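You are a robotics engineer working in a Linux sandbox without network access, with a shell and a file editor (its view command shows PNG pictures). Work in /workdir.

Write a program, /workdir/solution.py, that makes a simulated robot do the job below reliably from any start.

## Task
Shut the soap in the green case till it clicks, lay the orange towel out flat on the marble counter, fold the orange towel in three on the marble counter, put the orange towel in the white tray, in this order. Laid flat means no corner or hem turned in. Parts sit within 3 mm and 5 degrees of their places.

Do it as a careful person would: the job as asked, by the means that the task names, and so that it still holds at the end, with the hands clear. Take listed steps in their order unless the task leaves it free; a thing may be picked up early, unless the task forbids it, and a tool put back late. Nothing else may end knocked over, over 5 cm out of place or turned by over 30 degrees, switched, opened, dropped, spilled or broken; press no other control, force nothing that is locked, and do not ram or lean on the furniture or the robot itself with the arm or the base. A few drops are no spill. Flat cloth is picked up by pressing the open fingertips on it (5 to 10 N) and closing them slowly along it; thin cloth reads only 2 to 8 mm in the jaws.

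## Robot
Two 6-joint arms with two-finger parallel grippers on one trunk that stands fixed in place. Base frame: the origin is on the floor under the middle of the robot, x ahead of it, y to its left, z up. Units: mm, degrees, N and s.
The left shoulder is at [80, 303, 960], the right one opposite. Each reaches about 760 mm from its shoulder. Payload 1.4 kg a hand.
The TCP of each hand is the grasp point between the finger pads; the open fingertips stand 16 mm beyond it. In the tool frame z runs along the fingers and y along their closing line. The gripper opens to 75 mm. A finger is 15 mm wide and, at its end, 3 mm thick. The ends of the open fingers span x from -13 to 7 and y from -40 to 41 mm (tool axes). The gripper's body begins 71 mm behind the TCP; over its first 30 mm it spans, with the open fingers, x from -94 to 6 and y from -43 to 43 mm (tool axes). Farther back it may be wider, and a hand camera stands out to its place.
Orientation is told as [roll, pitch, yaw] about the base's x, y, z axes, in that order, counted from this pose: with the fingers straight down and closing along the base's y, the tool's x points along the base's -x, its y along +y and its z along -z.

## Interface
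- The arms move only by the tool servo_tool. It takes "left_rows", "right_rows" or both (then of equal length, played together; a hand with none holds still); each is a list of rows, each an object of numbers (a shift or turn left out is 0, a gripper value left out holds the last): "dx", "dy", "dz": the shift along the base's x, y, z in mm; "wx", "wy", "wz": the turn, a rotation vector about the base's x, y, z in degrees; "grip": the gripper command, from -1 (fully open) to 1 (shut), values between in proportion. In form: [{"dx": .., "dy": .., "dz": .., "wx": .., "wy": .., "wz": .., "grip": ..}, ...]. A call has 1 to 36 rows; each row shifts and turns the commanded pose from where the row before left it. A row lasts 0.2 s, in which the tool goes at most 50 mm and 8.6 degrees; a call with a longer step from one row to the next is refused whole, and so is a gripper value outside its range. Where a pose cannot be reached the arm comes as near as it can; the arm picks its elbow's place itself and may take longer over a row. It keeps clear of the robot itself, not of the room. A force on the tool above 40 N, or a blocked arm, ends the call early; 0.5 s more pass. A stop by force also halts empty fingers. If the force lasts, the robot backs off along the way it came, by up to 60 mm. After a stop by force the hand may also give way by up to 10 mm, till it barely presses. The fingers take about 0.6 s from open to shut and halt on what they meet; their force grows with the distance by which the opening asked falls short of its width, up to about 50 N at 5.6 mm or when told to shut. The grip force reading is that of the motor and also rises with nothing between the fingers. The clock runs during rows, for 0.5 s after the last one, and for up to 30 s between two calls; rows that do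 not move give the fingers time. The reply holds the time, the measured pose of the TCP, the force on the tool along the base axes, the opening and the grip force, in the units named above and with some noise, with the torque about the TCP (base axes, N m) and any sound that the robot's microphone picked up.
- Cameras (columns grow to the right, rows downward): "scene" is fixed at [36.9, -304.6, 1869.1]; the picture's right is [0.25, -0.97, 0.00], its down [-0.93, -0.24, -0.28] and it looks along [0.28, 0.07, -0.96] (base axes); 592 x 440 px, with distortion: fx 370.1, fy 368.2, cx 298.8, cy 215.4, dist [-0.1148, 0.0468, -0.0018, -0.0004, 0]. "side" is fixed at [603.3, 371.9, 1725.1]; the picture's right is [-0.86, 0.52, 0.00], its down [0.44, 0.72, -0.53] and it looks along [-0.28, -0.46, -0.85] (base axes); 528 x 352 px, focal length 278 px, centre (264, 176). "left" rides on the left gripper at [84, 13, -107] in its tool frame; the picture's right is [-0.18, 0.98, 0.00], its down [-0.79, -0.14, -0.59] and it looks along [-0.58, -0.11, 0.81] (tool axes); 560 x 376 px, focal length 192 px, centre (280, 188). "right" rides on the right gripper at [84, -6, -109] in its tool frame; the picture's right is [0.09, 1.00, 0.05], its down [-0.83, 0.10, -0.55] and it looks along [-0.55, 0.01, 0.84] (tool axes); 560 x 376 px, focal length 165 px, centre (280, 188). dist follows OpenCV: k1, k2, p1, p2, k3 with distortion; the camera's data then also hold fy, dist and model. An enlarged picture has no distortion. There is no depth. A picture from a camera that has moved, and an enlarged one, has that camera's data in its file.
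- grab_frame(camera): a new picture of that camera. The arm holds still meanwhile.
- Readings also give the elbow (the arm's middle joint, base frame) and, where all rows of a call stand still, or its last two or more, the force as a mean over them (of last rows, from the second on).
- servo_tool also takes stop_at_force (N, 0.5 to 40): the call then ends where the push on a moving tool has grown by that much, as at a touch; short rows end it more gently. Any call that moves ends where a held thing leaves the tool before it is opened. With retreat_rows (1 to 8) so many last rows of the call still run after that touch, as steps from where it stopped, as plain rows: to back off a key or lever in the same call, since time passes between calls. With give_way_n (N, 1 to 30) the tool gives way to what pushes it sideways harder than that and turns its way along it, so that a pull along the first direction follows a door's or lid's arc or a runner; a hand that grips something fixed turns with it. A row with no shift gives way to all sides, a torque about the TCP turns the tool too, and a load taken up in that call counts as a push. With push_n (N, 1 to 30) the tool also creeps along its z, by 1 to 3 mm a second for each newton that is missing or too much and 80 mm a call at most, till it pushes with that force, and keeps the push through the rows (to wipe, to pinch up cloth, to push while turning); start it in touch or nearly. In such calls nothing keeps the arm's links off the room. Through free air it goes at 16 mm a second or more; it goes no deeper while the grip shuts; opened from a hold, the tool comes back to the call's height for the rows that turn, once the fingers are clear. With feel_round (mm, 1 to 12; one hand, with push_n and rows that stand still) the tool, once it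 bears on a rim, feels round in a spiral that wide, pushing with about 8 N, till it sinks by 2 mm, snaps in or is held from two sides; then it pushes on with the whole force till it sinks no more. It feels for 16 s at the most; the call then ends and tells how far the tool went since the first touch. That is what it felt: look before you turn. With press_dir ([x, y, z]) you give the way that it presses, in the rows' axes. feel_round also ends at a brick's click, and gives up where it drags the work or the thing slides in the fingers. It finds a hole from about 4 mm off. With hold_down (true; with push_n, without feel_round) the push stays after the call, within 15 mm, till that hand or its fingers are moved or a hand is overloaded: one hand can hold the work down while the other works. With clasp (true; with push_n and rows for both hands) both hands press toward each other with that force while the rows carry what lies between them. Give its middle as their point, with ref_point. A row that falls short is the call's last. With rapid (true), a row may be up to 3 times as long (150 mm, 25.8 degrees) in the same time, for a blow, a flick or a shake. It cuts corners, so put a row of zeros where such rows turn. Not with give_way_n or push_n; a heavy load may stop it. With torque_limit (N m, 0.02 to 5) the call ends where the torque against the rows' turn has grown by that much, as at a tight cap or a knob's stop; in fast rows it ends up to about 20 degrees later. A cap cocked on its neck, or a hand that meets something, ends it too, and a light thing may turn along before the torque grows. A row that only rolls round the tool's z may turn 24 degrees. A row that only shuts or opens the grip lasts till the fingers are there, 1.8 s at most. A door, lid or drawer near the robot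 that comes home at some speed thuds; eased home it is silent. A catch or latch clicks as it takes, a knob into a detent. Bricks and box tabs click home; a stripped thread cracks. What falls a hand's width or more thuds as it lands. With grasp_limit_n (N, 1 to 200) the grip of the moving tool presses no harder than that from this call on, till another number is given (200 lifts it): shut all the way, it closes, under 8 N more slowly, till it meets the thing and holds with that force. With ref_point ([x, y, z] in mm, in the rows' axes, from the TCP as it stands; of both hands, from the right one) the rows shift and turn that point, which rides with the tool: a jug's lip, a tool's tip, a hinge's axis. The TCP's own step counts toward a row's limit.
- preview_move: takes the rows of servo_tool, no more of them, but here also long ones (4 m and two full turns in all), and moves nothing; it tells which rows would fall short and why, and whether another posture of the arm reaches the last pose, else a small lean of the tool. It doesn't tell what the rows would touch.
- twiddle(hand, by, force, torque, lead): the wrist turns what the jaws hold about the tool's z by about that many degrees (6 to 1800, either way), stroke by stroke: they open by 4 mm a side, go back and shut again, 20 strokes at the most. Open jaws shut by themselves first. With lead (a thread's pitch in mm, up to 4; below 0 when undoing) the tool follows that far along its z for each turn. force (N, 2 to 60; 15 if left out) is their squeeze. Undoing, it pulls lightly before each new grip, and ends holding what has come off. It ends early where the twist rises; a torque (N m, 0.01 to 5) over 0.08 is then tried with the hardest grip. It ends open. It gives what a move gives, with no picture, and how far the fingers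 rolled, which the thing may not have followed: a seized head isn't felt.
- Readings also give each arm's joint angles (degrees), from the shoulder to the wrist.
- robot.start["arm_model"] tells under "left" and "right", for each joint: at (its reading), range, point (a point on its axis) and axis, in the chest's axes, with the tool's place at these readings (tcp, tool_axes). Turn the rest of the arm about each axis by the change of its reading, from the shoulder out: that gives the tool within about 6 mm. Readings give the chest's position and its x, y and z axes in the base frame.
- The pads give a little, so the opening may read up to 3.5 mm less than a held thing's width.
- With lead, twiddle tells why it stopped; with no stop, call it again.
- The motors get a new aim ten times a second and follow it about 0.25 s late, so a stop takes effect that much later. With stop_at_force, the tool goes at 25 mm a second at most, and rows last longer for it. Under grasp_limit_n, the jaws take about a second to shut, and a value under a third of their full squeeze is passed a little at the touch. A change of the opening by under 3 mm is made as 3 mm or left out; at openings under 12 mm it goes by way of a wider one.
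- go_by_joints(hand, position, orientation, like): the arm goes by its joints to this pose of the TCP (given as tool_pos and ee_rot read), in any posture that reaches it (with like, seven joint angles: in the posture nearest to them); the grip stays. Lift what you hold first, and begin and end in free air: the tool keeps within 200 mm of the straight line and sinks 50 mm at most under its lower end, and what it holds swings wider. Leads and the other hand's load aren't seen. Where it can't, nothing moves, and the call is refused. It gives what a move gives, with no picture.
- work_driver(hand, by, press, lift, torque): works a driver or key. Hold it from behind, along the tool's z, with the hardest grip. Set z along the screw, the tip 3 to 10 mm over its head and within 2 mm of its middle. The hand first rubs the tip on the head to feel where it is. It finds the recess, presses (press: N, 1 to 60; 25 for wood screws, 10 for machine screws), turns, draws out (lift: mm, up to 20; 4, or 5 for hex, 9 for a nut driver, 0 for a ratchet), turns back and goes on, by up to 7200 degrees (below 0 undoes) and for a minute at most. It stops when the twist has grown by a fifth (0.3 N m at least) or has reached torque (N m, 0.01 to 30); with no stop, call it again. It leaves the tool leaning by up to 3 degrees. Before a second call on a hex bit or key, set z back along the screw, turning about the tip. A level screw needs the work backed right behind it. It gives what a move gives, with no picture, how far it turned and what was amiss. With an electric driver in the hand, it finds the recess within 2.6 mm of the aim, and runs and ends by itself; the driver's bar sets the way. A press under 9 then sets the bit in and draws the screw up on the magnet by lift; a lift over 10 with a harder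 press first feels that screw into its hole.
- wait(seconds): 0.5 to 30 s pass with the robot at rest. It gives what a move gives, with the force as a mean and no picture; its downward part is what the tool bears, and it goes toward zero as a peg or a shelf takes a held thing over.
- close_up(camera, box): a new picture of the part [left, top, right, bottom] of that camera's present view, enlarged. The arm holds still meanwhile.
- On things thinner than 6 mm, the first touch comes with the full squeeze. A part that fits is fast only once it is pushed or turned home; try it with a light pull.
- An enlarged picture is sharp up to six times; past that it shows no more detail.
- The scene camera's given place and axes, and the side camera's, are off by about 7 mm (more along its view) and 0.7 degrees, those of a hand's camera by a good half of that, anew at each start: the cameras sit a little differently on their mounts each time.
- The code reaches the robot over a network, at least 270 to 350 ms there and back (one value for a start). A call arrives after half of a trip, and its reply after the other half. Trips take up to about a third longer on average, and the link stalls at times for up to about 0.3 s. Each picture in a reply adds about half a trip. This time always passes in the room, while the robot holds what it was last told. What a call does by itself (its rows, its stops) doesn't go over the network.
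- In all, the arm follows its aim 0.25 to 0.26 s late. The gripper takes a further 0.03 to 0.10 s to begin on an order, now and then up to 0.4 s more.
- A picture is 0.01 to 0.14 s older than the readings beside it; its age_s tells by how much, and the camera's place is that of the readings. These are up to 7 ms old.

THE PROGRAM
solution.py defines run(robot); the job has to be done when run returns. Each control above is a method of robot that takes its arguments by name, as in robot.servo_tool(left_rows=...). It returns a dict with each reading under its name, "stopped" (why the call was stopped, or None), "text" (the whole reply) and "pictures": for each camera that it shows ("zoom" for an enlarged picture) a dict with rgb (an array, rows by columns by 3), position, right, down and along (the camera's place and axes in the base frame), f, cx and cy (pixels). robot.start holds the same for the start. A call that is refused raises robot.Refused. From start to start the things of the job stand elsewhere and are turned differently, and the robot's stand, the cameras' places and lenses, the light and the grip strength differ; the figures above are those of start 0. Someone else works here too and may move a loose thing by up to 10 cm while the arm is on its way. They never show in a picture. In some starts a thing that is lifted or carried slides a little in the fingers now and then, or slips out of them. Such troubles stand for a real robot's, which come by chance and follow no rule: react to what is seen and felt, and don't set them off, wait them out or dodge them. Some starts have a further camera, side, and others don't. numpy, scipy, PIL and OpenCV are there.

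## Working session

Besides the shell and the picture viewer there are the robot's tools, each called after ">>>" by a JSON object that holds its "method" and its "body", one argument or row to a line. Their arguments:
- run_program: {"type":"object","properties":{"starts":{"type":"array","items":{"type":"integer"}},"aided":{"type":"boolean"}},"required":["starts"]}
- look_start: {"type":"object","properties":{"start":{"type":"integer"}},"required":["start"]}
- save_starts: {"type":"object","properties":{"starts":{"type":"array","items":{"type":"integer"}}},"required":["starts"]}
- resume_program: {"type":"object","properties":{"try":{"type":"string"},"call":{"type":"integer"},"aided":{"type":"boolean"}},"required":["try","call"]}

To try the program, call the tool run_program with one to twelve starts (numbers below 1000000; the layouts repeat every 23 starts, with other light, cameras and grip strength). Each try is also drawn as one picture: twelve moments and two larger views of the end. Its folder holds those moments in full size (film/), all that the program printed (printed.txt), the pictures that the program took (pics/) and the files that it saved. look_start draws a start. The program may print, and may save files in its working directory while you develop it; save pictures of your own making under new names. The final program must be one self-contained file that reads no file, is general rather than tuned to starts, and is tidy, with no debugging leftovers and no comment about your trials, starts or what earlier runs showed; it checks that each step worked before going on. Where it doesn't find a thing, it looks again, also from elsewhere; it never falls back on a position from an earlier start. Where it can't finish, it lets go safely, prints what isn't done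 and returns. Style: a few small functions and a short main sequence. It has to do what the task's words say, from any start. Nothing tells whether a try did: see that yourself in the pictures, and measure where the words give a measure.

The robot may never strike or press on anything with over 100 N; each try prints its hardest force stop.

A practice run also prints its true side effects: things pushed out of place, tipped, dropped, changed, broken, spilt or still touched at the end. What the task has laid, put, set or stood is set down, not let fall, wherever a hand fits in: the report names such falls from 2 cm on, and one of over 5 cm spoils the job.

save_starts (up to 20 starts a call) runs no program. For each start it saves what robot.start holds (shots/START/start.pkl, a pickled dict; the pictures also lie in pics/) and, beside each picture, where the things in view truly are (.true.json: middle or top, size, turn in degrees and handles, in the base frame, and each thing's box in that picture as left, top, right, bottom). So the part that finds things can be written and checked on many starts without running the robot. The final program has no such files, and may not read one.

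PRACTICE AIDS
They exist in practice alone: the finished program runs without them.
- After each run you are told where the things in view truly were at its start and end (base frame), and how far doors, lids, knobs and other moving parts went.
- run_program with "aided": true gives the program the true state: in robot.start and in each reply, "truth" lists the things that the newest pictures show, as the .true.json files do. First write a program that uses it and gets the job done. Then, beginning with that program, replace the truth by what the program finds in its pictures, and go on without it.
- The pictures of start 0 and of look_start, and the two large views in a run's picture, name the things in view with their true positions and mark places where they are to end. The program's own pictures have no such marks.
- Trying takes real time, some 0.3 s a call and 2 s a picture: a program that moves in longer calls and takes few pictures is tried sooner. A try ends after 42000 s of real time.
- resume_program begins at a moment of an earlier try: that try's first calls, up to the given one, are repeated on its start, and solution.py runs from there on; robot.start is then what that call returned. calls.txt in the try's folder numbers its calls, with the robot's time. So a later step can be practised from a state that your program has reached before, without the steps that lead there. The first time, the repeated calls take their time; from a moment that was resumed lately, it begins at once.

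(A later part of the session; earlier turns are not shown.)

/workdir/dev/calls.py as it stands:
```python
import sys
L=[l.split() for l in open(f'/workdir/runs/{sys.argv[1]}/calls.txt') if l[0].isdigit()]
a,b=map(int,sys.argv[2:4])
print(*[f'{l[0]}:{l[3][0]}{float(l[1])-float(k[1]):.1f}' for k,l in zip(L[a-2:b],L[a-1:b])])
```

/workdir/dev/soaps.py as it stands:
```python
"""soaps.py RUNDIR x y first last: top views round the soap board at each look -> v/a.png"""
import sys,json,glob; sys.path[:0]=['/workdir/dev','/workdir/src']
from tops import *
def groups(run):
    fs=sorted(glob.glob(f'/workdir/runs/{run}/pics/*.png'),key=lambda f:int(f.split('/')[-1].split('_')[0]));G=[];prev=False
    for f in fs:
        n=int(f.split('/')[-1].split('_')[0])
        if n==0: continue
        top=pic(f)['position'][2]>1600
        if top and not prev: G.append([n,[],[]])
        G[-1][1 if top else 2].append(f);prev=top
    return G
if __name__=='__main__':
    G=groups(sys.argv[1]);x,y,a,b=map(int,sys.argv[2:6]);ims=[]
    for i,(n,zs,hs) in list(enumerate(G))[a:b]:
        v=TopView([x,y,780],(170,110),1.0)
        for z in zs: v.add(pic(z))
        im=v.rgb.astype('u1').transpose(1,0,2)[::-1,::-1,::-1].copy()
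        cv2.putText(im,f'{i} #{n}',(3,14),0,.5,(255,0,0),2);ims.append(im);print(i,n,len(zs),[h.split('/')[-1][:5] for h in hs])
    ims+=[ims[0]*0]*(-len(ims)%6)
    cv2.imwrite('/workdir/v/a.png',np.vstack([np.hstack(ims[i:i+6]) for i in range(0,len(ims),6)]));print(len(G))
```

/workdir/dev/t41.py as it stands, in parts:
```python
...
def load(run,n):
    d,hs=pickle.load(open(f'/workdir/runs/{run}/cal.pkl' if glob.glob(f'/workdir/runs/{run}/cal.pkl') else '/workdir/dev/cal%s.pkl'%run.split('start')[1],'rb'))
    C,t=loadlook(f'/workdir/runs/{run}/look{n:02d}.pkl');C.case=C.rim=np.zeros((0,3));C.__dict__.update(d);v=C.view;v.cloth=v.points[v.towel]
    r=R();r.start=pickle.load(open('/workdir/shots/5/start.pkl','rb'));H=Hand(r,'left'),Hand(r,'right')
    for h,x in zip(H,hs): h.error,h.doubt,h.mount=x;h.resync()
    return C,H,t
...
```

```bash
cd /workdir/dev; python soaps.py 122_start181 590 190 0 12
```

```text
0 2 14 ['018_z', '019_l', '027_z', '028_r']
1 33 4 ['040_l', '041_z', '057_z', '059_z', '060_z', '069_z', '070_z', '072_z', '073_z']
2 79 5 ['087_l', '088_z', '098_z']
3 105 5 ['112_l', '113_z']
4 135 5 ['142_l', '143_z']
5 160 5 ['167_l', '168_z', '187_z']
6 192 5 ['200_l', '201_z', '219_z', '223_z']
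7 230 4 ['236_l', '237_z', '244_z']
8 250 4 ['255_l', '256_z', '274_z']
9 279 4 ['285_l', '286_z', '297_z']
10 303 4 ['308_l', '309_z', '321_z']
11 326 4 ['333_l', '334_z', '339_z']
25
```

View /workdir/v/a.png

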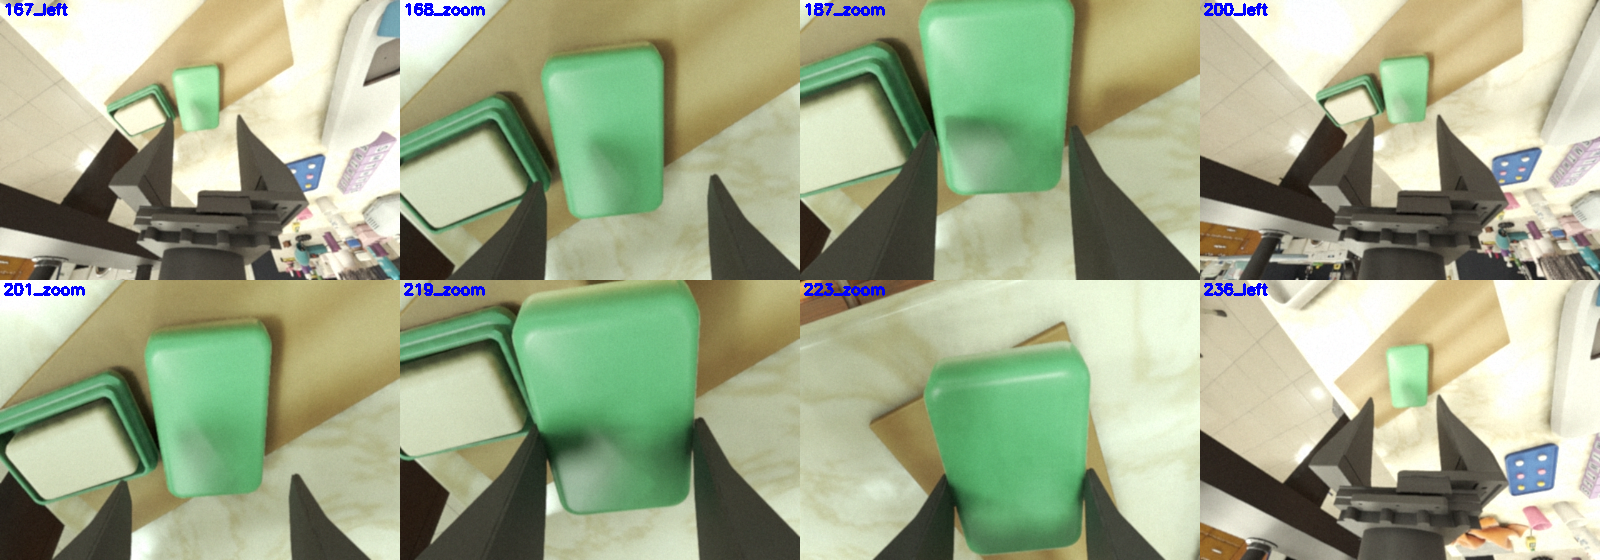

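```bash
cd /workdir/dev; python - <<'E'
import cv2,numpy as np,glob
fs=['167_left','168_zoom','187_zoom','200_left','201_zoom','219_zoom','223_zoom','236_left']
ims=[]
for f in fs:
    im=cv2.imread(f'/workdir/runs/122_start181/pics/{f}.png');im=cv2.resize(im,(400,280));cv2.putText(im,f,(3,14),0,.5,(255,0,0),2);ims.append(im)
cv2.imwrite('/workdir/v/a.png',np.vstack([np.hstack(ims[:4]),np.hstack(ims[4:])]))
E
cat lookcalls.py; python lookcalls.py 122_start181 4 5 6 7; cat peek2.py
```

```text
"""lookcalls.py RUNDIR i j ...: call numbers of looks"""
import sys; sys.path[:0]=['/workdir/dev','/workdir/src']
from tops import *
run=sys.argv[1]
L=[l.split() for l in open(f'/workdir/runs/{run}/calls.txt') if l[0].isdigit()]
ns=sorted({int(f.split('/')[-1].split('_')[0]) for f in glob.glob(f'/workdir/runs/{run}/pics/*.png')})[1:]
m=dict(zip(ns,[l for l in L if l[3]!='servo_tool']))
K=looks(run)
for i in map(int,sys.argv[2:]): print(i,m[K[i][0]][:2])
import numpy as np
def run(robot):
    r=robot.start;T={t['name']:t for t in robot.grab_frame(camera='scene')['truth']+r['truth'] if 'centre' in t}
    for s in('left','right'): print(s,r[s+'_tool_pos'],r[s+'_ee_rot'],r[s+'_contact_force'],r[s+'_gripper_width'],r[s+'_joint angles'])
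    print([l for l in r['text'].split('\n') if not l.startswith(('left_','right_','chest'))],r.get('stopped'),r.get('heard'),[(n[:10],T[n]['centre'],T[n]['yaw'],T[n]['tilt']) for n in('green soap case','soap case lid') if n in T])Traceback (most recent call last):
  File "/workdir/dev/lookcalls.py", line 9, in <module>
    for i in map(int,sys.argv[2:]): print(i,m[K[i][0]][:2])
                                              ~^^^
IndexError: list index out of range
```

View /workdir/v/a.png

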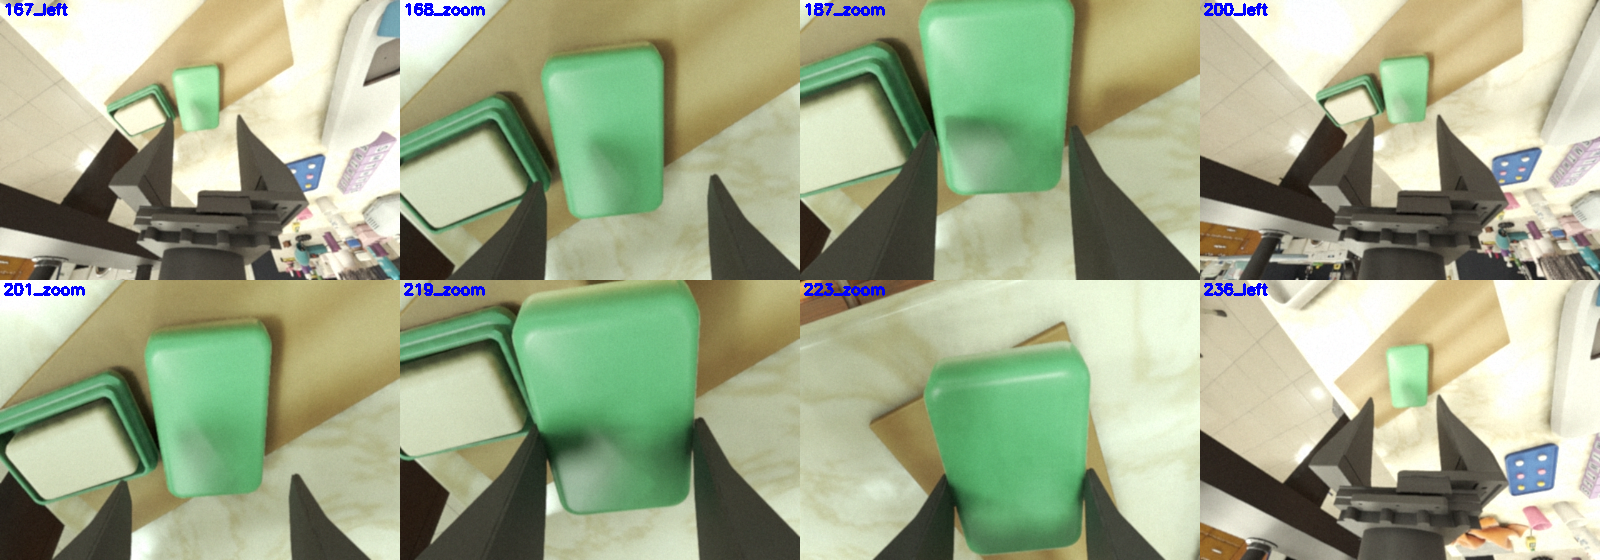

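```bash
cd /workdir/dev; python - <<'E'
import json,glob
run='122_start181'
L=[l.split() for l in open(f'/workdir/runs/{run}/calls.txt') if l[0].isdigit()]
ns=sorted({int(f.split('/')[-1].split('_')[0]) for f in glob.glob(f'/workdir/runs/{run}/pics/*.png')})[1:]
m=dict(zip(ns,[l for l in L if l[3]!='servo_tool']))
for f in ['135_zoom','142_left','160_zoom','167_left','168_zoom','187_zoom','192_zoom','200_left','201_zoom','219_zoom','223_zoom','236_left']:
    j=json.load(open(f'/workdir/runs/{run}/pics/{f}.json'));print(f,m[int(f[:3])][:2],[round(x) for x in j['position']],[round(x,2) for x in j['along']])
E
python calls.py 122_start181 128 200; cat ../src/a_arm.py
```

```text
135_zoom ['112', '206.3'] [239, -112, 1969] [0.12, 0.11, -0.99]
142_left ['118', '225.2'] [500, 212, 928] [0.89, -0.26, -0.38]
160_zoom ['134', '249.0'] [239, -112, 1969] [0.12, 0.11, -0.99]
167_left ['140', '270.0'] [622, 271, 962] [-0.26, -0.62, -0.74]
168_zoom ['141', '270.8'] [622, 271, 962] [-0.26, -0.62, -0.74]
187_zoom ['158', '292.9'] [609, 268, 934] [-0.29, -0.61, -0.74]
192_zoom ['163', '306.4'] [239, -112, 1969] [0.12, 0.11, -0.99]
200_left ['169', '326.4'] [614, 281, 955] [-0.33, -0.66, -0.67]
201_zoom ['170', '327.2'] [614, 281, 955] [-0.33, -0.66, -0.67]
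219_zoom ['187', '349.7'] [614, 276, 942] [-0.33, -0.66, -0.68]
223_zoom ['191', '356.7'] [398, 239, 939] [0.75, -0.23, -0.63]
236_left ['202', '393.1'] [605, 250, 989] [-0.29, -0.46, -0.84]
128:s1.1 129:s1.1 130:s1.1 131:s1.0 132:s2.5 133:s5.0 134:c0.4 135:c0.6 136:c0.5 137:c0.5 138:c10.2 139:s8.8 140:g0.4 141:c0.8 142:s1.7 143:s1.3 144:s1.3 145:s1.4 146:s1.2 147:s1.3 148:s1.4 149:s1.2 150:s1.4 151:s1.2 152:s1.3 153:s1.3 154:s1.3 155:s1.3 156:s1.7 157:s1.5 158:c0.3 159:s1.3 160:s1.5 161:s2.4 162:s7.9 163:c0.4 164:c0.5 165:c0.7 166:c0.5 167:c9.8 168:s8.1 169:g0.4 170:c0.8 171:s1.7 172:s1.3 173:s1.3 174:s1.4 175:s1.2 176:s1.3 177:s1.3 178:s1.3 179:s1.3 180:s1.4 181:s1.4 182:s1.2 183:s1.3 184:s1.3 185:s1.9 186:s1.5 187:c0.4 188:s4.0 189:s1.3 190:s1.3 191:c0.4 192:s1.4 193:s4.0 194:s1.5 195:s2.0 196:s7.5 197:c0.4 198:c0.6 199:c0.6 200:c0.5
from collections import namedtuple
from itertools import product

import cv2
import numpy as np
from scipy import ndimage, optimize
from scipy.spatial.transform import Rotation
from hooks import DBG

UP = np.array([0.0, 0.0, 1.0])
DOWN = np.diag([-1.0, 1.0, -1.0])            # tool axes with the fingers straight down
TIP = 16.0                                   # the fingertips stand this far beyond the TCP
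UPPER_ARM, FOREARM, WRIST, ELBOW_KINK = 264.0, 252.2, 74.0, 13.76
WRIST_TO_TIP = np.array([44.0, 0.0, 166.3 + TIP])
LOW = np.array([-140.0, -80.0, 30.0, -84.0, -84.0, -114.0])     # usable joint ranges
HIGH = np.array([140.0, 112.0, 165.0, 85.0, 84.0, 114.0])
HAND_BULK = np.array([[-35.0, 0, -67], [97, 0, -153]])          # its body and its camera, from the fingertips
TRUNK_EDGE = np.array([[121.0, -396, 833], [121, 396, 833]])    # the front of the plate that bears the arms
FRICTION = np.array([0.41, 0.8, 0.6, 0.55, 0.5, 0.38])          # how far each joint trails its command
BACKLASH = np.array([0.13, 0, 0, 0, 0, 0])                      # the part of this that its reading does not show
STIFFNESS = np.array([24.0, 24.0, 24.0, 12.0, 12.0, 12.0])      # N mm per degree squared


class Failed(Exception):
    """A step could not be done."""


# ---------------------------------------------------------------- geometry and arms

def rot(vector):
    return Rotation.from_rotvec(vector, degrees=True).as_matrix()


def rotvec(matrix):
    return Rotation.from_matrix(matrix).as_rotvec(degrees=True)


def unit(vector):
    return np.asarray(vector, float) / max(np.linalg.norm(vector), 1e-9)


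def heading(vector):
    return np.degrees(np.arctan2(vector[1], vector[0]))


def toward(degrees):
    return np.array([np.cos(np.radians(degrees)), np.sin(np.radians(degrees)), 0.0])


def wrapped(degrees, period=360):
    return (degrees + period / 2) % period - period / 2


def tool_axes(yaw, lean=0.0, lean_heading=None):
    """Fingers down and turned by yaw, then leaning so that they point toward lean_heading (or yaw)."""
    return rot(toward((yaw if lean_heading is None else lean_heading) - 90) * lean) @ rot(UP * yaw) @ DOWN


def arm_joints(tip, axes):
    """Joint angles that put the fingertips at tip, counted from the arm's root."""
    wrist = tip - axes @ WRIST_TO_TIP
    local = rot(-UP * heading(wrist)) @ axes
    pitch, swing = np.arctan2(local[0, 2], -local[2, 2]), np.arcsin(np.clip(local[1, 2], -1, 1))
    out, up = np.hypot(*wrist[:2]) - 20 - WRIST * np.sin(pitch), wrist[2] + WRIST * np.cos(pitch)
    bend = np.arccos(np.clip((out**2 + up**2 - UPPER_ARM**2 - FOREARM**2) / (2 * UPPER_ARM * FOREARM), -1, 0.965))
    shoulder = np.arctan2(out, up) - np.arctan2(FOREARM * np.sin(bend), UPPER_ARM + FOREARM * np.cos(bend))
    shoulder, bend, pitch, swing = np.degrees([shoulder, bend, pitch, swing])
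    roll = heading((rot([-swing, 0, 0]) @ rot([0, pitch, 0]) @ local @ DOWN)[:, 0])
    elbow = bend + ELBOW_KINK
    return np.array([heading(wrist), shoulder, elbow, 180 - pitch - shoulder - elbow, swing, roll])


def arm_pose(joints):
    """Place of the fingertips, counted from the arm's root, and the tool's axes."""
    turn, shoulder, elbow, wrist, swing, roll = joints
    angles = np.radians([shoulder, shoulder + elbow - ELBOW_KINK, shoulder + elbow + wrist])
    links = np.array([UPPER_ARM, FOREARM, WRIST])
    axes = rot(UP * turn) @ rot([0, shoulder + elbow + wrist - 180, 0]) @ rot([swing, 0, 0]) @ rot(UP * roll) @ DOWN
    return toward(turn) * (20 + links @ np.sin(angles)) + UP * (links @ np.cos(angles)) + axes @ WRIST_TO_TIP, axes


def grip_row(width):
    return {"grip": float(np.clip(1 - width / 37.5, -1, 1))}


class Arm:
    """One arm. Its poses are those of the fingertips; its moves make up for the friction in its joints."""

    def __init__(self, robot, side):
        self.robot, self.side, self.reply, self.heard = robot, side, robot.start, ""
        self.root = np.array([60.0, 300.0 if side == "left" else -300.0, 960.0])
        self.error = np.zeros(9)                             # of the joint readings and of the root's place
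        self.doubt = np.diag([1.0, 1, 1, 2, 2, 3, 12, 12, 12])**2
        self.lead = np.zeros(6)
        self.resync()

    def resync(self):
        """Takes the pose at which the arm has come to rest as its goal."""
        self.aim, self.goal, (self.bias, self.strain) = self.posture(), self.pose(), np.zeros((2, 6))
        self.sent = arm_pose(self.aim + self.lead)

    def recheck(self):
        """In free air, starts afresh from the present pose if that is not where the arm was sent."""
        if np.abs(self.aim + self.bias - self.posture()).max() > 2:
            self.resync()

    def reading(self, reply=None):
        reply = reply or self.reply
        axes = Rotation.from_euler("xyz", reply[self.side + "_ee_rot"], degrees=True).as_matrix() @ DOWN
        return reply[self.side + "_tool_pos"] + TIP * axes[:, 2] - self.root, axes

    def posture(self):
        return arm_joints(*self.reading()) - BACKLASH * self.lead / FRICTION

    def pose(self):
        return self.forward(self.posture())

    def width(self):
        return self.reply[self.side + "_gripper_width"]

    def joints(self, tip, axes):
        return arm_joints(tip - self.root - self.error[6:], axes) - self.error[:6]

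    def forward(self, joints):
        tip, axes = arm_pose(joints + self.error[:6])
        return tip + self.root + self.error[6:], axes

    def correct(self, tip, axes, noise):
        """Learns from the pose at which the tool is seen to be, by one step of a Kalman filter."""
        joints = self.posture()

        def miss(change):
            place, turn = self.forward(joints + change[:6])
            return np.r_[place + change[6:] - tip, rotvec(turn @ axes.T)]

        slope = np.array([miss(change) - miss(-change) for change in np.eye(9)]).T / 2
        doubt = self.doubt + np.diag([0.1] * 6 + [2.0] * 3)**2
        gain = doubt @ slope.T @ np.linalg.inv(slope @ doubt @ slope.T + np.diag([noise] * 3 + [0.4 * noise] * 3)**2)
        self.error -= gain @ miss(np.zeros(9))
        self.doubt = doubt - gain @ slope @ doubt
        self.goal = self.forward(self.aim)

    def room(self, tip, axes):
        """How much more than the robot demands the hand's body and camera keep from the trunk and the upper arm."""
        joints = self.joints(tip, axes)
        tip, axes = arm_pose(joints)
        points = self.root + tip + HAND_BULK @ axes.T
        gaps = np.linalg.norm(points - np.clip(points, *TRUNK_EDGE), axis=1) - [120, 75]
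        camera = (points[1] - self.root - 20 * toward(joints[0])) @ rot(UP * joints[0]) @ rot([0, joints[1], 0])
        return min(*gaps, np.linalg.norm(camera - max(camera[2], 0) * UP) - 72)

    def slack(self, tip, axes):
        """Degrees left to the nearest joint limit, or room left to the trunk; negative out of reach."""
        joints = self.joints(tip, axes)
        return min((joints - LOW).min(), (HIGH - joints).min(), self.room(tip, axes))

    def rows_to(self, joints):
        tip, axes = arm_pose(np.clip(joints + self.lead + self.bias + self.strain, LOW - 1, HIGH + 1))
        step = np.r_[tip - self.sent[0] - TIP * (axes - self.sent[1])[:, 2], rotvec(axes @ self.sent[1].T)]
        count = int(max(np.linalg.norm(step[:3]) / 49, np.linalg.norm(step[3:]) / 8.5)) + 1
        self.sent = tip, axes
        return [dict(zip(("dx", "dy", "dz", "wx", "wy", "wz"), map(float, step / count)))] * count

    def through(self, postures):
        """Rows that take the joints through these postures."""
        rows = []
        for joints in np.clip(postures, LOW, HIGH):
            self.lead = np.clip(self.lead + 8 * (joints - self.aim), -FRICTION, FRICTION)
            self.aim = joints
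            rows += self.rows_to(joints)
        self.goal = self.forward(self.aim)
        return rows

    def line(self, tip, axes=None, speed=200.0):
        """Rows for a straight move from the last goal."""
        shift, change = tip - self.goal[0], self.joints(tip, self.goal[1] if axes is None else axes) - self.aim
        count = int(max(np.linalg.norm(shift) / (0.2 * speed), np.abs(change).max() / 7)) + 1
        return self.through([self.joints(self.goal[0] + shift * s, self.forward(self.aim + change * s)[1])
                             for s in np.arange(1, count + 1) / count])

    def bear_down(self, force):
        """Rows that make the fingertips press straight down with this force from now on."""
        levers = np.array([self.forward(self.aim + step)[0][2] for step in np.eye(6)]) - self.goal[0][2]
        self.strain = -force * levers / STIFFNESS
        return self.rows_to(self.aim)

    def swing_to(self, joints):
        """Rows for a move by the joints, for long ways through free air."""
        count = int(np.max(np.abs(joints - self.aim) / [6, 6, 6, 7, 7, 7.5])) + 1
        return self.through(np.linspace(self.aim, joints, count + 1)[1:])

    def play(self, rows, **options):
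        return together([self], [rows], **options)

    def move(self, tip, axes=None, speed=200.0):
        return self.play(self.line(tip, axes, speed))

    def settle(self, within, tries=6):
        """Nudges the joints until the tool reads as being at its goal; tells whether nothing has stopped it."""
        for _ in range(tries):
            if np.linalg.norm(self.pose()[0] - self.goal[0]) < within:
                break
            error = self.aim - self.posture()
            lagging = error * self.lead > 0
            self.bias = np.clip(self.bias + np.where(lagging, 0.8, 0.3) * error, -1.5, 1.5)
            self.lead = np.where(np.abs(error) > 0.1, np.sign(error) * FRICTION * np.where(lagging, 1, .8), self.lead)
            if not self.play(self.rows_to(self.aim) + [{}]):
                return False
        return True


def together(arms, row_lists, **options):
    """Runs rows on these arms at once; tells whether they ran to their end."""
    count = max(map(len, row_lists))
    for first in range(0, count, 36):
        rows = {arm.side + "_rows": (rows + [{}] * count)[first:min(first + 36, count)]
                for arm, rows in zip(arms, row_lists)}
        reply = arms[0].robot.servo_tool(**rows, **options)
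        for arm in arms:
            arm.reply, arm.heard = reply, arm.heard + (reply.get("heard") or "")
        if "out of reach" in reply["text"]:
            DBG("stopped", reply, rows)
        if reply["stopped"] or "out of reach" in reply["text"] and "short by 0.0 mm" not in reply["text"]:
            DBG("stopped", reply)
            for arm in arms:
                arm.resync()
            return False
    return True
```

```bash
cd /workdir/dev; python - <<'E'
import cv2,numpy as np,glob
fs=['168_zoom','187_zoom','201_zoom','219_zoom']
ims=[]
for f in fs:
    im=cv2.imread(f'/workdir/runs/122_start181/pics/{f}.png');print(im.shape);im=cv2.resize(im,(640,520));cv2.putText(im,f,(3,14),0,.5,(255,0,0),2);ims.append(im)
cv2.imwrite('/workdir/v/a.png',np.vstack([np.hstack(ims[:2]),np.hstack(ims[2:])]))
E
cp peek2.py ../solution.py; cmp ../build_122.py ../runs/122_start181/solution.py || ls ../build_122.py ../*/build_122.py
```

```text
(376, 560, 3)
(376, 560, 3)
(376, 560, 3)
(376, 560, 3)
```

View /workdir/v/a.png

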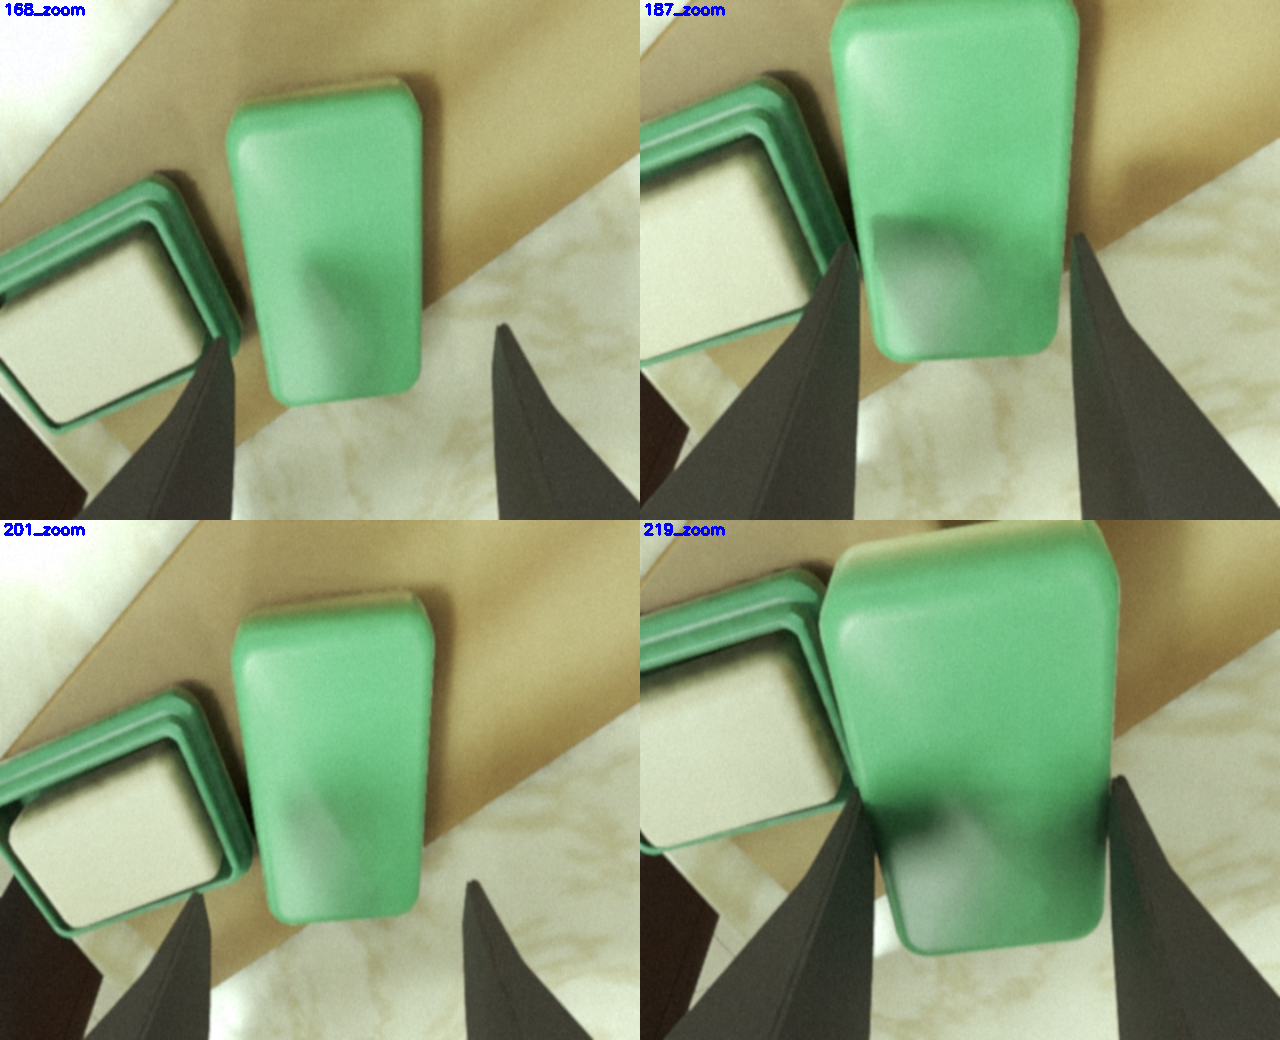

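>>> {"method": "resume_program", "body": {
  "try": "122_start181",
  "call": 186,
  "aided": true
}}

```text
start 181: the program ran to its end; ended at 350 s after 1 calls; force stops 0; side effects: soap lid is still touched; picture: runs/123_start181/film.png
truly, at the start (base frame, mm): green soap case middle [573.0, 206.0, 787.0], turned 21.0 degrees; small soap cake middle [514.0, 170.0, 789.0], turned -153.0 degrees; soap case lid middle [694.0, 189.0, 788.0], turned 153.0 degrees; orange towel middle [547.0, -344.0, 789.0], its own corners [[530.0, -246.0, 775.0], [625.0, -361.0, 775.0], [700.0, -395.0, 775.0], [401.0, -388.0, 777.0]], 38% lying open; marble counter top [605.0, 249.0, 772.0], turned -94.0 degrees; white tray top [643.0, 426.0, 776.0], turned -4.0 degrees
truly, at the end (base frame, mm): green soap case middle [505.0, 217.0, 787.0], turned 74.0 degrees; small soap cake middle [507.0, 216.0, 793.0], turned -104.0 degrees; soap case lid middle [577.0, 190.0, 822.0], turned 157.0 degrees; orange towel middle [547.0, -344.0, 789.0], its own corners [[530.0, -246.0, 775.0], [625.0, -361.0, 775.0], [700.0, -395.0, 775.0], [401.0, -388.0, 777.0]], 38% lying open; marble counter top [605.0, 249.0, 772.0], turned -94.0 degrees; white tray top [643.0, 426.0, 776.0], turned -4.0 degrees; soap board middle [592.0, 205.0, 775.0], turned 6.0 degrees; crusher lever middle [805.0, 157.0, 916.0], turned to 80.0 degrees (shut 0.0, open 80.0); tablet crusher middle [800.0, 83.0, 805.0], turned -4.0 degrees; white tray middle [643.0, 426.0, 784.0], turned -4.0 degrees; right hearing aid middle [859.0, 236.0, 781.0], turned -100.0 degrees; top hearing drawer middle [620.0, 32.0, 590.0], slid to 0.0 (shut 0.0, open 380.0); hearing aid dish middle [864.0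, 259.0, 779.0], turned -100.0 degrees; left hearing aid middle [868.0, 281.0, 781.0], turned -100.0 degrees; tablet counting tray middle [720.0, -119.0, 777.0], turned -93.0 degrees; comb middle [842.0, 432.0, 774.0], turned -100.0 degrees
truly, parts that move: top hearing drawer slides from 0 (shut) to 380 (open) mm: 0 at the start, 0 to 0 on the way, 0 at the end; crusher lever turns from 0 (shut) to 80 (open) degrees: 80 at the start, 80 to 80 on the way, 80 at the end; sunday lid turns from 0 (shut) to 115 (open) degrees: -0 at the start, -0 to -0 on the way, -0 at the end; monday lid turns from 0 (shut) to 115 (open) degrees: -0 at the start, -0 to -0 on the way, -0 at the end; tuesday lid turns from 0 (shut) to 115 (open) degrees: -0 at the start, -0 to -0 on the way, -0 at the end; wednesday lid turns from 0 (shut) to 115 (open) degrees: -0 at the start, -0 to -0 on the way, -0 at the end; thursday lid turns from 0 (shut) to 115 (open) degrees: -0 at the start, -0 to -0 on the way, -0 at the end; friday lid turns from 0 (shut) to 115 (open) degrees: -0 at the start, -0 to -0 on the way, -0 at the end
left [574.6, 188.0, 842.2] [4.4, -5.7, -113.4] [8.3, -3.3, 0.6] 55.8 [15.0, 61.7, 0.0, 41.9, 72.8, 83.7, -97.9]
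right [121.5, -539.0, 1018.3] [-0.8, -5.2, -75.5] [-0.2, -0.8, 0.0] 9.4 [-75.0, -0.1, 0.0, 95.3, 79.6, 90.8, 0.5]
['time_s: 349.3', "left joints allow a turn about the tool's z of: [10.0, -20.0]"] None None [('green soap', [505.0, 217.0, 787.0], 74.0, 0), ('soap case ', [577.0, 190.0, 822.0], 157.0, 1)]
```

>>> {"method": "resume_program", "body": {
  "try": "122_start181",
  "call": 188,
  "aided": true
}}

```text
start 181: the program ran to its end; ended at 354 s after 1 calls; force stops 0; side effects: soap cake on the floor; soap lid is still touched; picture: runs/124_start181/film.png
truly, at the start (base frame, mm): green soap case middle [573.0, 206.0, 787.0], turned 21.0 degrees; small soap cake middle [514.0, 170.0, 789.0], turned -153.0 degrees; soap case lid middle [694.0, 189.0, 788.0], turned 153.0 degrees; orange towel middle [547.0, -344.0, 789.0], its own corners [[530.0, -246.0, 775.0], [625.0, -361.0, 775.0], [700.0, -395.0, 775.0], [401.0, -388.0, 777.0]], 38% lying open; marble counter top [605.0, 249.0, 772.0], turned -94.0 degrees; white tray top [643.0, 426.0, 776.0], turned -4.0 degrees
truly, at the end (base frame, mm): green soap case middle [271.0, 379.0, 16.0], turned 122.0 degrees; small soap cake middle [344.0, 586.0, 18.0], turned -1.0 degrees; soap case lid middle [487.0, 212.0, 809.0], turned -102.0 degrees; orange towel middle [547.0, -344.0, 789.0], its own corners [[530.0, -246.0, 775.0], [625.0, -361.0, 775.0], [700.0, -395.0, 775.0], [401.0, -388.0, 777.0]], 38% lying open; marble counter top [605.0, 249.0, 772.0], turned -94.0 degrees; white tray top [643.0, 426.0, 776.0], turned -4.0 degrees; soap board middle [592.0, 205.0, 775.0], turned 6.0 degrees; white tray middle [643.0, 426.0, 784.0], turned -4.0 degrees; top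 hearing drawer middle [620.0, 32.0, 590.0], slid to 0.0 (shut 0.0, open 380.0); crusher lever middle [805.0, 157.0, 916.0], turned to 80.0 degrees (shut 0.0, open 80.0); tablet crusher middle [800.0, 83.0, 805.0], turned -4.0 degrees; tablet middle [703.0, -73.0, 779.0], turned -3.0 degrees; right hearing aid middle [859.0, 236.0, 781.0], turned -100.0 degrees; hearing aid dish middle [864.0, 259.0, 779.0], turned -100.0 degrees; top tablet drawer middle [653.0, 461.0, 590.0], slid to 0.0 (shut 0.0, open 380.0); tablet middle [743.0, -75.0, 779.0], turned -3.0 degrees
truly, parts that move: crusher lever turns from 0 (shut) to 80 (open) degrees: 80 at the start, 80 to 80 on the way, 80 at the end; top hearing drawer slides from 0 (shut) to 380 (open) mm: 0 at the start, 0 to 0 on the way, 0 at the end; top tablet drawer slides from 0 (shut) to 380 (open) mm: 0 at the start, 0 to 0 on the way, 0 at the end
left [490.6, 211.7, 828.8] [2.2, -7.4, -12.6] [1.4, -1.9, -1.5] 55.8 [12.4, 46.0, 0.0, 74.0, 52.5, 92.2, -0.1]
right [121.5, -539.0, 1018.3] [-0.8, -5.2, -75.5] [-0.1, -0.7, -0.1] 9.4 [-75.1, -0.1, 0.0, 95.3, 79.6, 90.8, 0.5]
['time_s: 353.7', "left joints allow a turn about the tool's z of: [120.0, -120.0]", 'heard: thud'] None thud [('green soap', [361.0, 229.0, 119.0], -147.0, 84), ('soap case ', [487.0, 212.0, 809.0], -102.0, 3)]
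```

```bash
cd /workdir; cat src/c_counter.py | sed -n 95,245p; cat src/g_main.py; cat dev/soap_only.py | tail -30; cat dev/harness.py | tail -40
```

```text
        """Takes the hands away and returns a fresh top view of the towel, with its mask and its points."""
        park(self.hands)
        rough = self.overview()
        towel = orange_cloth(rough, self.behind_edge(rough) & (self.local(rough.points)[..., 0] < 450))
        middle = self.at(150, -300) if towel is None else rough.points[towel].mean(0)
        for view in self.views(middle, self.span(220, 300)):
            view.towel = orange_cloth(view, self.behind_edge(view))
            if view.towel is not None:
                self.view, view.cloth = view, view.points[view.towel]
                return view
        raise Failed("the towel is not in sight")

    def find_room(self):
        """Notes the things round the towel, and the left end, the middle and the far side of the room they leave."""
        close, view = self.look(), self.overview()
        places, (bright, red, yellow) = self.local(view.points), shades(view.rgb, self.behind_edge(view))
        taken = (np.abs(red + yellow) > 0.17) | (np.abs(red) > 0.15) | (bright < -0.7)
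        taken &= view.seen & (places[..., 0] > 20) & ~view.under_towel(close)
        taken = grown(grown(taken, -3), 3)
        self.things, self.case, self.rim = places[taken], places[taken & (red < -0.15)], np.zeros((0, 3))
        heap, sides = self.local(close.cloth)[:, 1], self.things[self.things[:, 0] < 170, 1]
        self.end = sides[sides > heap.max() + 50].min(initial=heap.min() + 650)
        self.middle = np.clip(self.local(np.zeros(3))[1], self.end - 340, self.end - 230)
        behind = self.things[np.abs(self.things[:, 1] - self.middle) < LENGTH / 2 + 10, 0]
        self.far = np.clip(behind.min(initial=300) - 3, WIDTH - 8, WIDTH + 18)

    def find_post(self):
        """Points along the blue lever that stands upright behind the soap's board, if there is one."""
        view = survey(self.robot, self.at(350, self.end + 20, 55), 130, 2)
        _, red, yellow = shades(view.rgb, view.seen)
        for lever in blobs((red + yellow < -0.27) & (red < -0.06) & (yellow < -0.06), 80)[:1]:
            distances = np.linalg.norm((view.points[lever] - view.eye + 200 * self.axes[:, 0])[:, :2], axis=1)
            foot = view.points[lever][distances < distances.min() + 35].mean(0)
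            return np.linspace(foot, foot + self.axes @ [0, -30, 190], 12)
        return np.zeros((0, 3))


class Hand(Arm):
    """An arm that checks by its camera where its fingertips truly are."""

    def __init__(self, robot, side):
        super().__init__(robot, side)
        self.mount, self.post = np.zeros(3), np.zeros((0, 3))
        self.rest, self.ready = 75 * np.sign(self.root[1]), False

    def clearance(self, tip, axes):
        """How much more than a safe distance the hand's body keeps from the post."""
        points = (self.post - tip) @ axes
        return np.linalg.norm(points - np.clip(points, *HAND_BOX), axis=1).min(initial=np.inf) - 26

    def slack(self, tip, axes):
        return min(super().slack(tip, axes), self.clearance(tip, axes))

    def yaw(self):
        return heading(self.goal[1][:, 1]) - 90

    def picture(self, points=None, margin=20):
        """A picture from the hand's camera, enlarged round these points in the tool frame if any are given."""
        if points is None:
            camera = self.robot.grab_frame(camera=self.side)["pictures"][self.side]
        else:
            whole, (tip, axes) = self.robot.start["pictures"][self.side], self.reading(self.robot.start)
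            pixels = project(whole, self.root + tip + points @ axes.T)
            box = np.clip([pixels.min(0) - margin, pixels.max(0) + margin], 0, whole["rgb"].shape[1::-1])
            camera = self.robot.close_up(camera=self.side, box=box.ravel().tolist())["pictures"]["zoom"]
        (read, read_axes), (tip, axes) = self.reading(), self.pose()
        seat = (camera["position"] - self.root - read) @ read_axes + self.mount
        return moved_camera(camera, tip + axes @ seat, axes @ read_axes.T @ camera_axes(camera))

    def find_fingertips(self):
        error = mount_error(self.picture(OPEN_TIPS, 32), *self.pose())
        if error is not None:
            self.mount = self.mount + error
        return error is not None

    def sight(self, chart):
        """Corrects the hand's pose by the marble's veins; tells whether they were recognised."""
        camera, (tip, axes) = self.picture(), self.pose()
        found = locate_camera(camera, chart)
        if found is None or found["matches"] < 30:
            DBG("sight", found and found["matches"])
            return False
        turn = rotvec(camera_axes(found) @ camera_axes(camera).T)
        shift = found["position"] + rot(turn) @ (tip - camera["position"]) - tip
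        DBG("sight", self.side, found["matches"], shift, turn)
        if np.linalg.norm(turn) > (2.5 if self.error.any() else 12):
            return False
        self.correct(tip + shift, rot(turn) @ axes, 0.6 + (50 / found["matches"])**3)
        return True

    def calibrate(self, counter, spot):
        """Finds out, over a bare spot of the marble, where the fingertips truly are: by sight, then by touch."""
        axes = self.leaning(spot, tool_axes(heading(spot - self.root), 5))
        self.play([grip_row(75)] + self.travel(spot + 70 * UP, axes))
        if not (self.find_fingertips() and self.sight(counter.chart)):
            return False
        self.play([grip_row(10)] + self.line(spot + 15 * UP, speed=100) + self.line(spot - 10 * UP, speed=30))
        height = self.pose()[0][2] - spot[2] - 3 * abs(axes[2, 0])
        DBG("say", "mount", self.mount, "touch", height.round(1), axes[2, 0].round(2))
        self.move(spot + 70 * UP, speed=100)
        self.mount += np.clip(height, -8, 8) * axes[2]
        self.error[8] -= np.clip(height, -8, 8)
        self.goal = self.forward(self.aim)
        return True

    def leaning_back(self, tip, axes):
        leaned = (rot([0, lean, 0]) @ axes for lean in range(0, 31, 2))
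        return next((back for back in leaned if self.room(tip, back) > 0), axes)

    def leaning(self, tip, axes):
        """These axes, leaned outward as far as the reach to tip and the post demand, and back from the trunk."""
        outward = toward(heading(tip - self.root))
        for lean in np.arange(0, 0.95 * np.degrees(np.arccos(axes[:, 2] @ outward)), 1.5):
            leaned = self.leaning_back(tip, rot(unit(np.cross(axes[:, 2], outward)) * lean) @ axes)
            _, _, elbow, wrist, _, _ = self.joints(tip, leaned)
            reached = elbow > LOW[2] + np.interp(tip[2], [850, 1200], [5, 25]) and wrist < HIGH[3] - 2
            if reached and (lean > 30 or self.clearance(tip, leaned) > 0):
                break
        return leaned

    def reach(self, tip, axes=None, speed=200.0):
        """Rows for a straight move in which the tool leans as it must."""
        return self.line(tip, self.leaning(tip, self.goal[1] if axes is None else axes), speed)

    def rise(self, level=CRUISE):
        """Rows that take the fingertips straight up to this level, if they are well below it."""
        return self.reach(np.r_[self.goal[0][:2], level]) if self.goal[0][2] < level - 30 else []

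    def travel(self, tip, axes):
        """Rows that take the fingertips up, over, and down to tip."""
        above = np.r_[tip[:2], CRUISE]
        return self.rise() + self.swing_to(self.joints(above, self.leaning(above, axes))) + self.line(tip, axes)


def nearest(hands, *places):
    return min(hands, key=lambda hand: max(np.linalg.norm(place - hand.root) for place in places))


def park(hands):
    """Swings the arms up and out to the sides, clear of the counter and of the scene camera's view."""
    for hand in hands:
        if hand.room(*hand.goal) < -3:
            hand.move(hand.goal[0] + [35, 0, 15])
    rows = [hand.rise() + hand.swing_to([hand.rest, 0, 95, 80, 0, 0]) for hand in hands]
    if max(map(len, rows)) > 1:
        together(hands, rows)
    for hand in hands:
        DBG("sight", "park", hand.side, hand.aim + hand.bias - hand.posture(), hand.bias)
        hand.recheck()


from f_soap import *


# ---------------------------------------------------------------- the job

def ready_hands(counter, needed):
    """The hands that can be calibrated, over the nearest bare spot of the marble or over another."""
    heap = counter.local(counter.view.cloth)[:, 1].max()
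    for hand in counter.hands:
        side = min(max(counter.local(hand.root)[1], heap + 110), counter.end - 95)
        inward = np.sign(heap + counter.end - 2 * side)
        spots = [counter.at(depth, side + inward * step) for depth, step in ((70, 0), (100, 30), (50, 60), (25, 0))]
        hand.ready = hand.ready or any(hand.calibrate(counter, spot) for spot in spots)
        park([hand])
    if sum(hand.ready for hand in counter.hands) < needed:
        raise Failed("a hand does not find its bearings on the counter")
    return [hand for hand in counter.hands if hand.ready]


def stow_towel(counter, hands):
    """Lays the towel flat, folds it and puts it in the tray, starting over where it comes undone."""
    for _ in range(DBG("rounds", 4)):
        lay_out(counter, hands)
        if fold_in_three(counter, hands) and put_in_tray(counter, hands):
            return
    raise Failed("the towel does not stay folded")


def give_up(hands):
    """Sets down whatever the hands hold, opens them and takes them away."""
    for hand in hands:
        hand.resync()
    holding = [hand for hand in hands if hand.width() > 2 and hand.reply[hand.side + "_grasp_force"] > 5]
    if holding:
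        carry(holding, [np.r_[hand.goal[0][:2], LEVEL + 10] for hand in holding], speed=60)
        together(holding, [[grip_row(75)]] * len(holding))
    park(hands)


def run(robot):
    hands = Hand(robot, "left"), Hand(robot, "right")
    left_to_do = ["shutting the soap in its case", "laying the towel flat, folding it and putting it in the tray"]
    try:
        counter = Counter(robot, hands)
        shut_soap(counter, ready_hands(counter, 1))
        print("Done:", left_to_do.pop(0))
        counter.find_room()
        stow_towel(counter, ready_hands(counter, 2))
        print("Done:", left_to_do.pop(0))
    except (Failed, robot.Refused) as reason:
        print(f"Stopped: {reason}. Not done: {'; '.join(left_to_do)}.")
        give_up(hands)
import sys; sys.path[:0]=['/workdir/dev','/workdir/src']
from g_main import *
from hooks import wrap,S
import pickle,dbg
def setup(robot):
    H=Hand(robot,'left'),Hand(robot,'right')
    if robot.start['time_s']>5:
        d,hs=pickle.load(open('/workdir/dev/cal%d.pkl'%dbg.startno(),'rb'));C=Counter.__new__(Counter);C.start=-np.inf;C.__dict__.update(d,robot=robot,hands=H)
        for h,x in zip(H,hs): h.error,h.doubt,h.mount=x;h.resync()
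        C.look();S['C']=C;H[0].post=H[1].post=C.find_post()
        return C,H
    C=S['C']=Counter(robot,H)
    for h in H: calibrate(C,h)
    pickle.dump(({k:v for k,v in C.__dict__.items() if k not in('robot','hands','view')},[(h.error,h.doubt,h.mount) for h in H]),open('cal.pkl','wb'))
    print('room',C.end.round(),C.middle.round(),C.far.round(),'robot',C.local(np.zeros(3)))
    return C,H
@wrap
def run(robot):
    C,H=setup(robot)
    try: shut_soap(C,H);S['say']='click %ds'%max(h.reply['time_s'] for h in H)
    except Failed as e: S['say']=str(e)
import sys; sys.path[:0]=['/workdir/dev','/workdir/src']
from g_main import *
from hooks import wrap,S
import pickle,dbg
def setup(robot):
    H=Hand(robot,'left'),Hand(robot,'right')
    if robot.start['time_s']>5:
        d,hs=pickle.load(open('/workdir/dev/cal%d.pkl'%dbg.startno(),'rb'));C=Counter.__new__(Counter);C.start=-np.inf;C.__dict__.update(d,robot=robot,hands=H)
        for h,x in zip(H,hs): h.error,h.doubt,h.mount=x;h.resync();h.ready=True
        C.look();S['C']=C;H[0].post=H[1].post=C.find_post()
        return C,H
    C=S['C']=Counter(robot,H)
    ready_hands(C,1)
    pickle.dump(({k:v for k,v in C.__dict__.items() if k not in('robot','hands','view')},[(h.error,h.doubt,h.mount) for h in H]),open('cal.pkl','wb'))
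    print('room',C.end.round(),C.middle.round(),C.far.round(),'robot',C.local(np.zeros(3)))
    return C,H
@wrap
def run(robot):
    C,H=setup(robot)
    try: shut_soap(C,[h for h in H if h.ready]);S['say']='click %ds'%max(h.reply['time_s'] for h in H)
    except Failed as e: S['say']=str(e)
    C.find_room();stow_towel(C,ready_hands(C,2));S['say']+=' done %ds'%max(h.reply['time_s'] for h in H)
```

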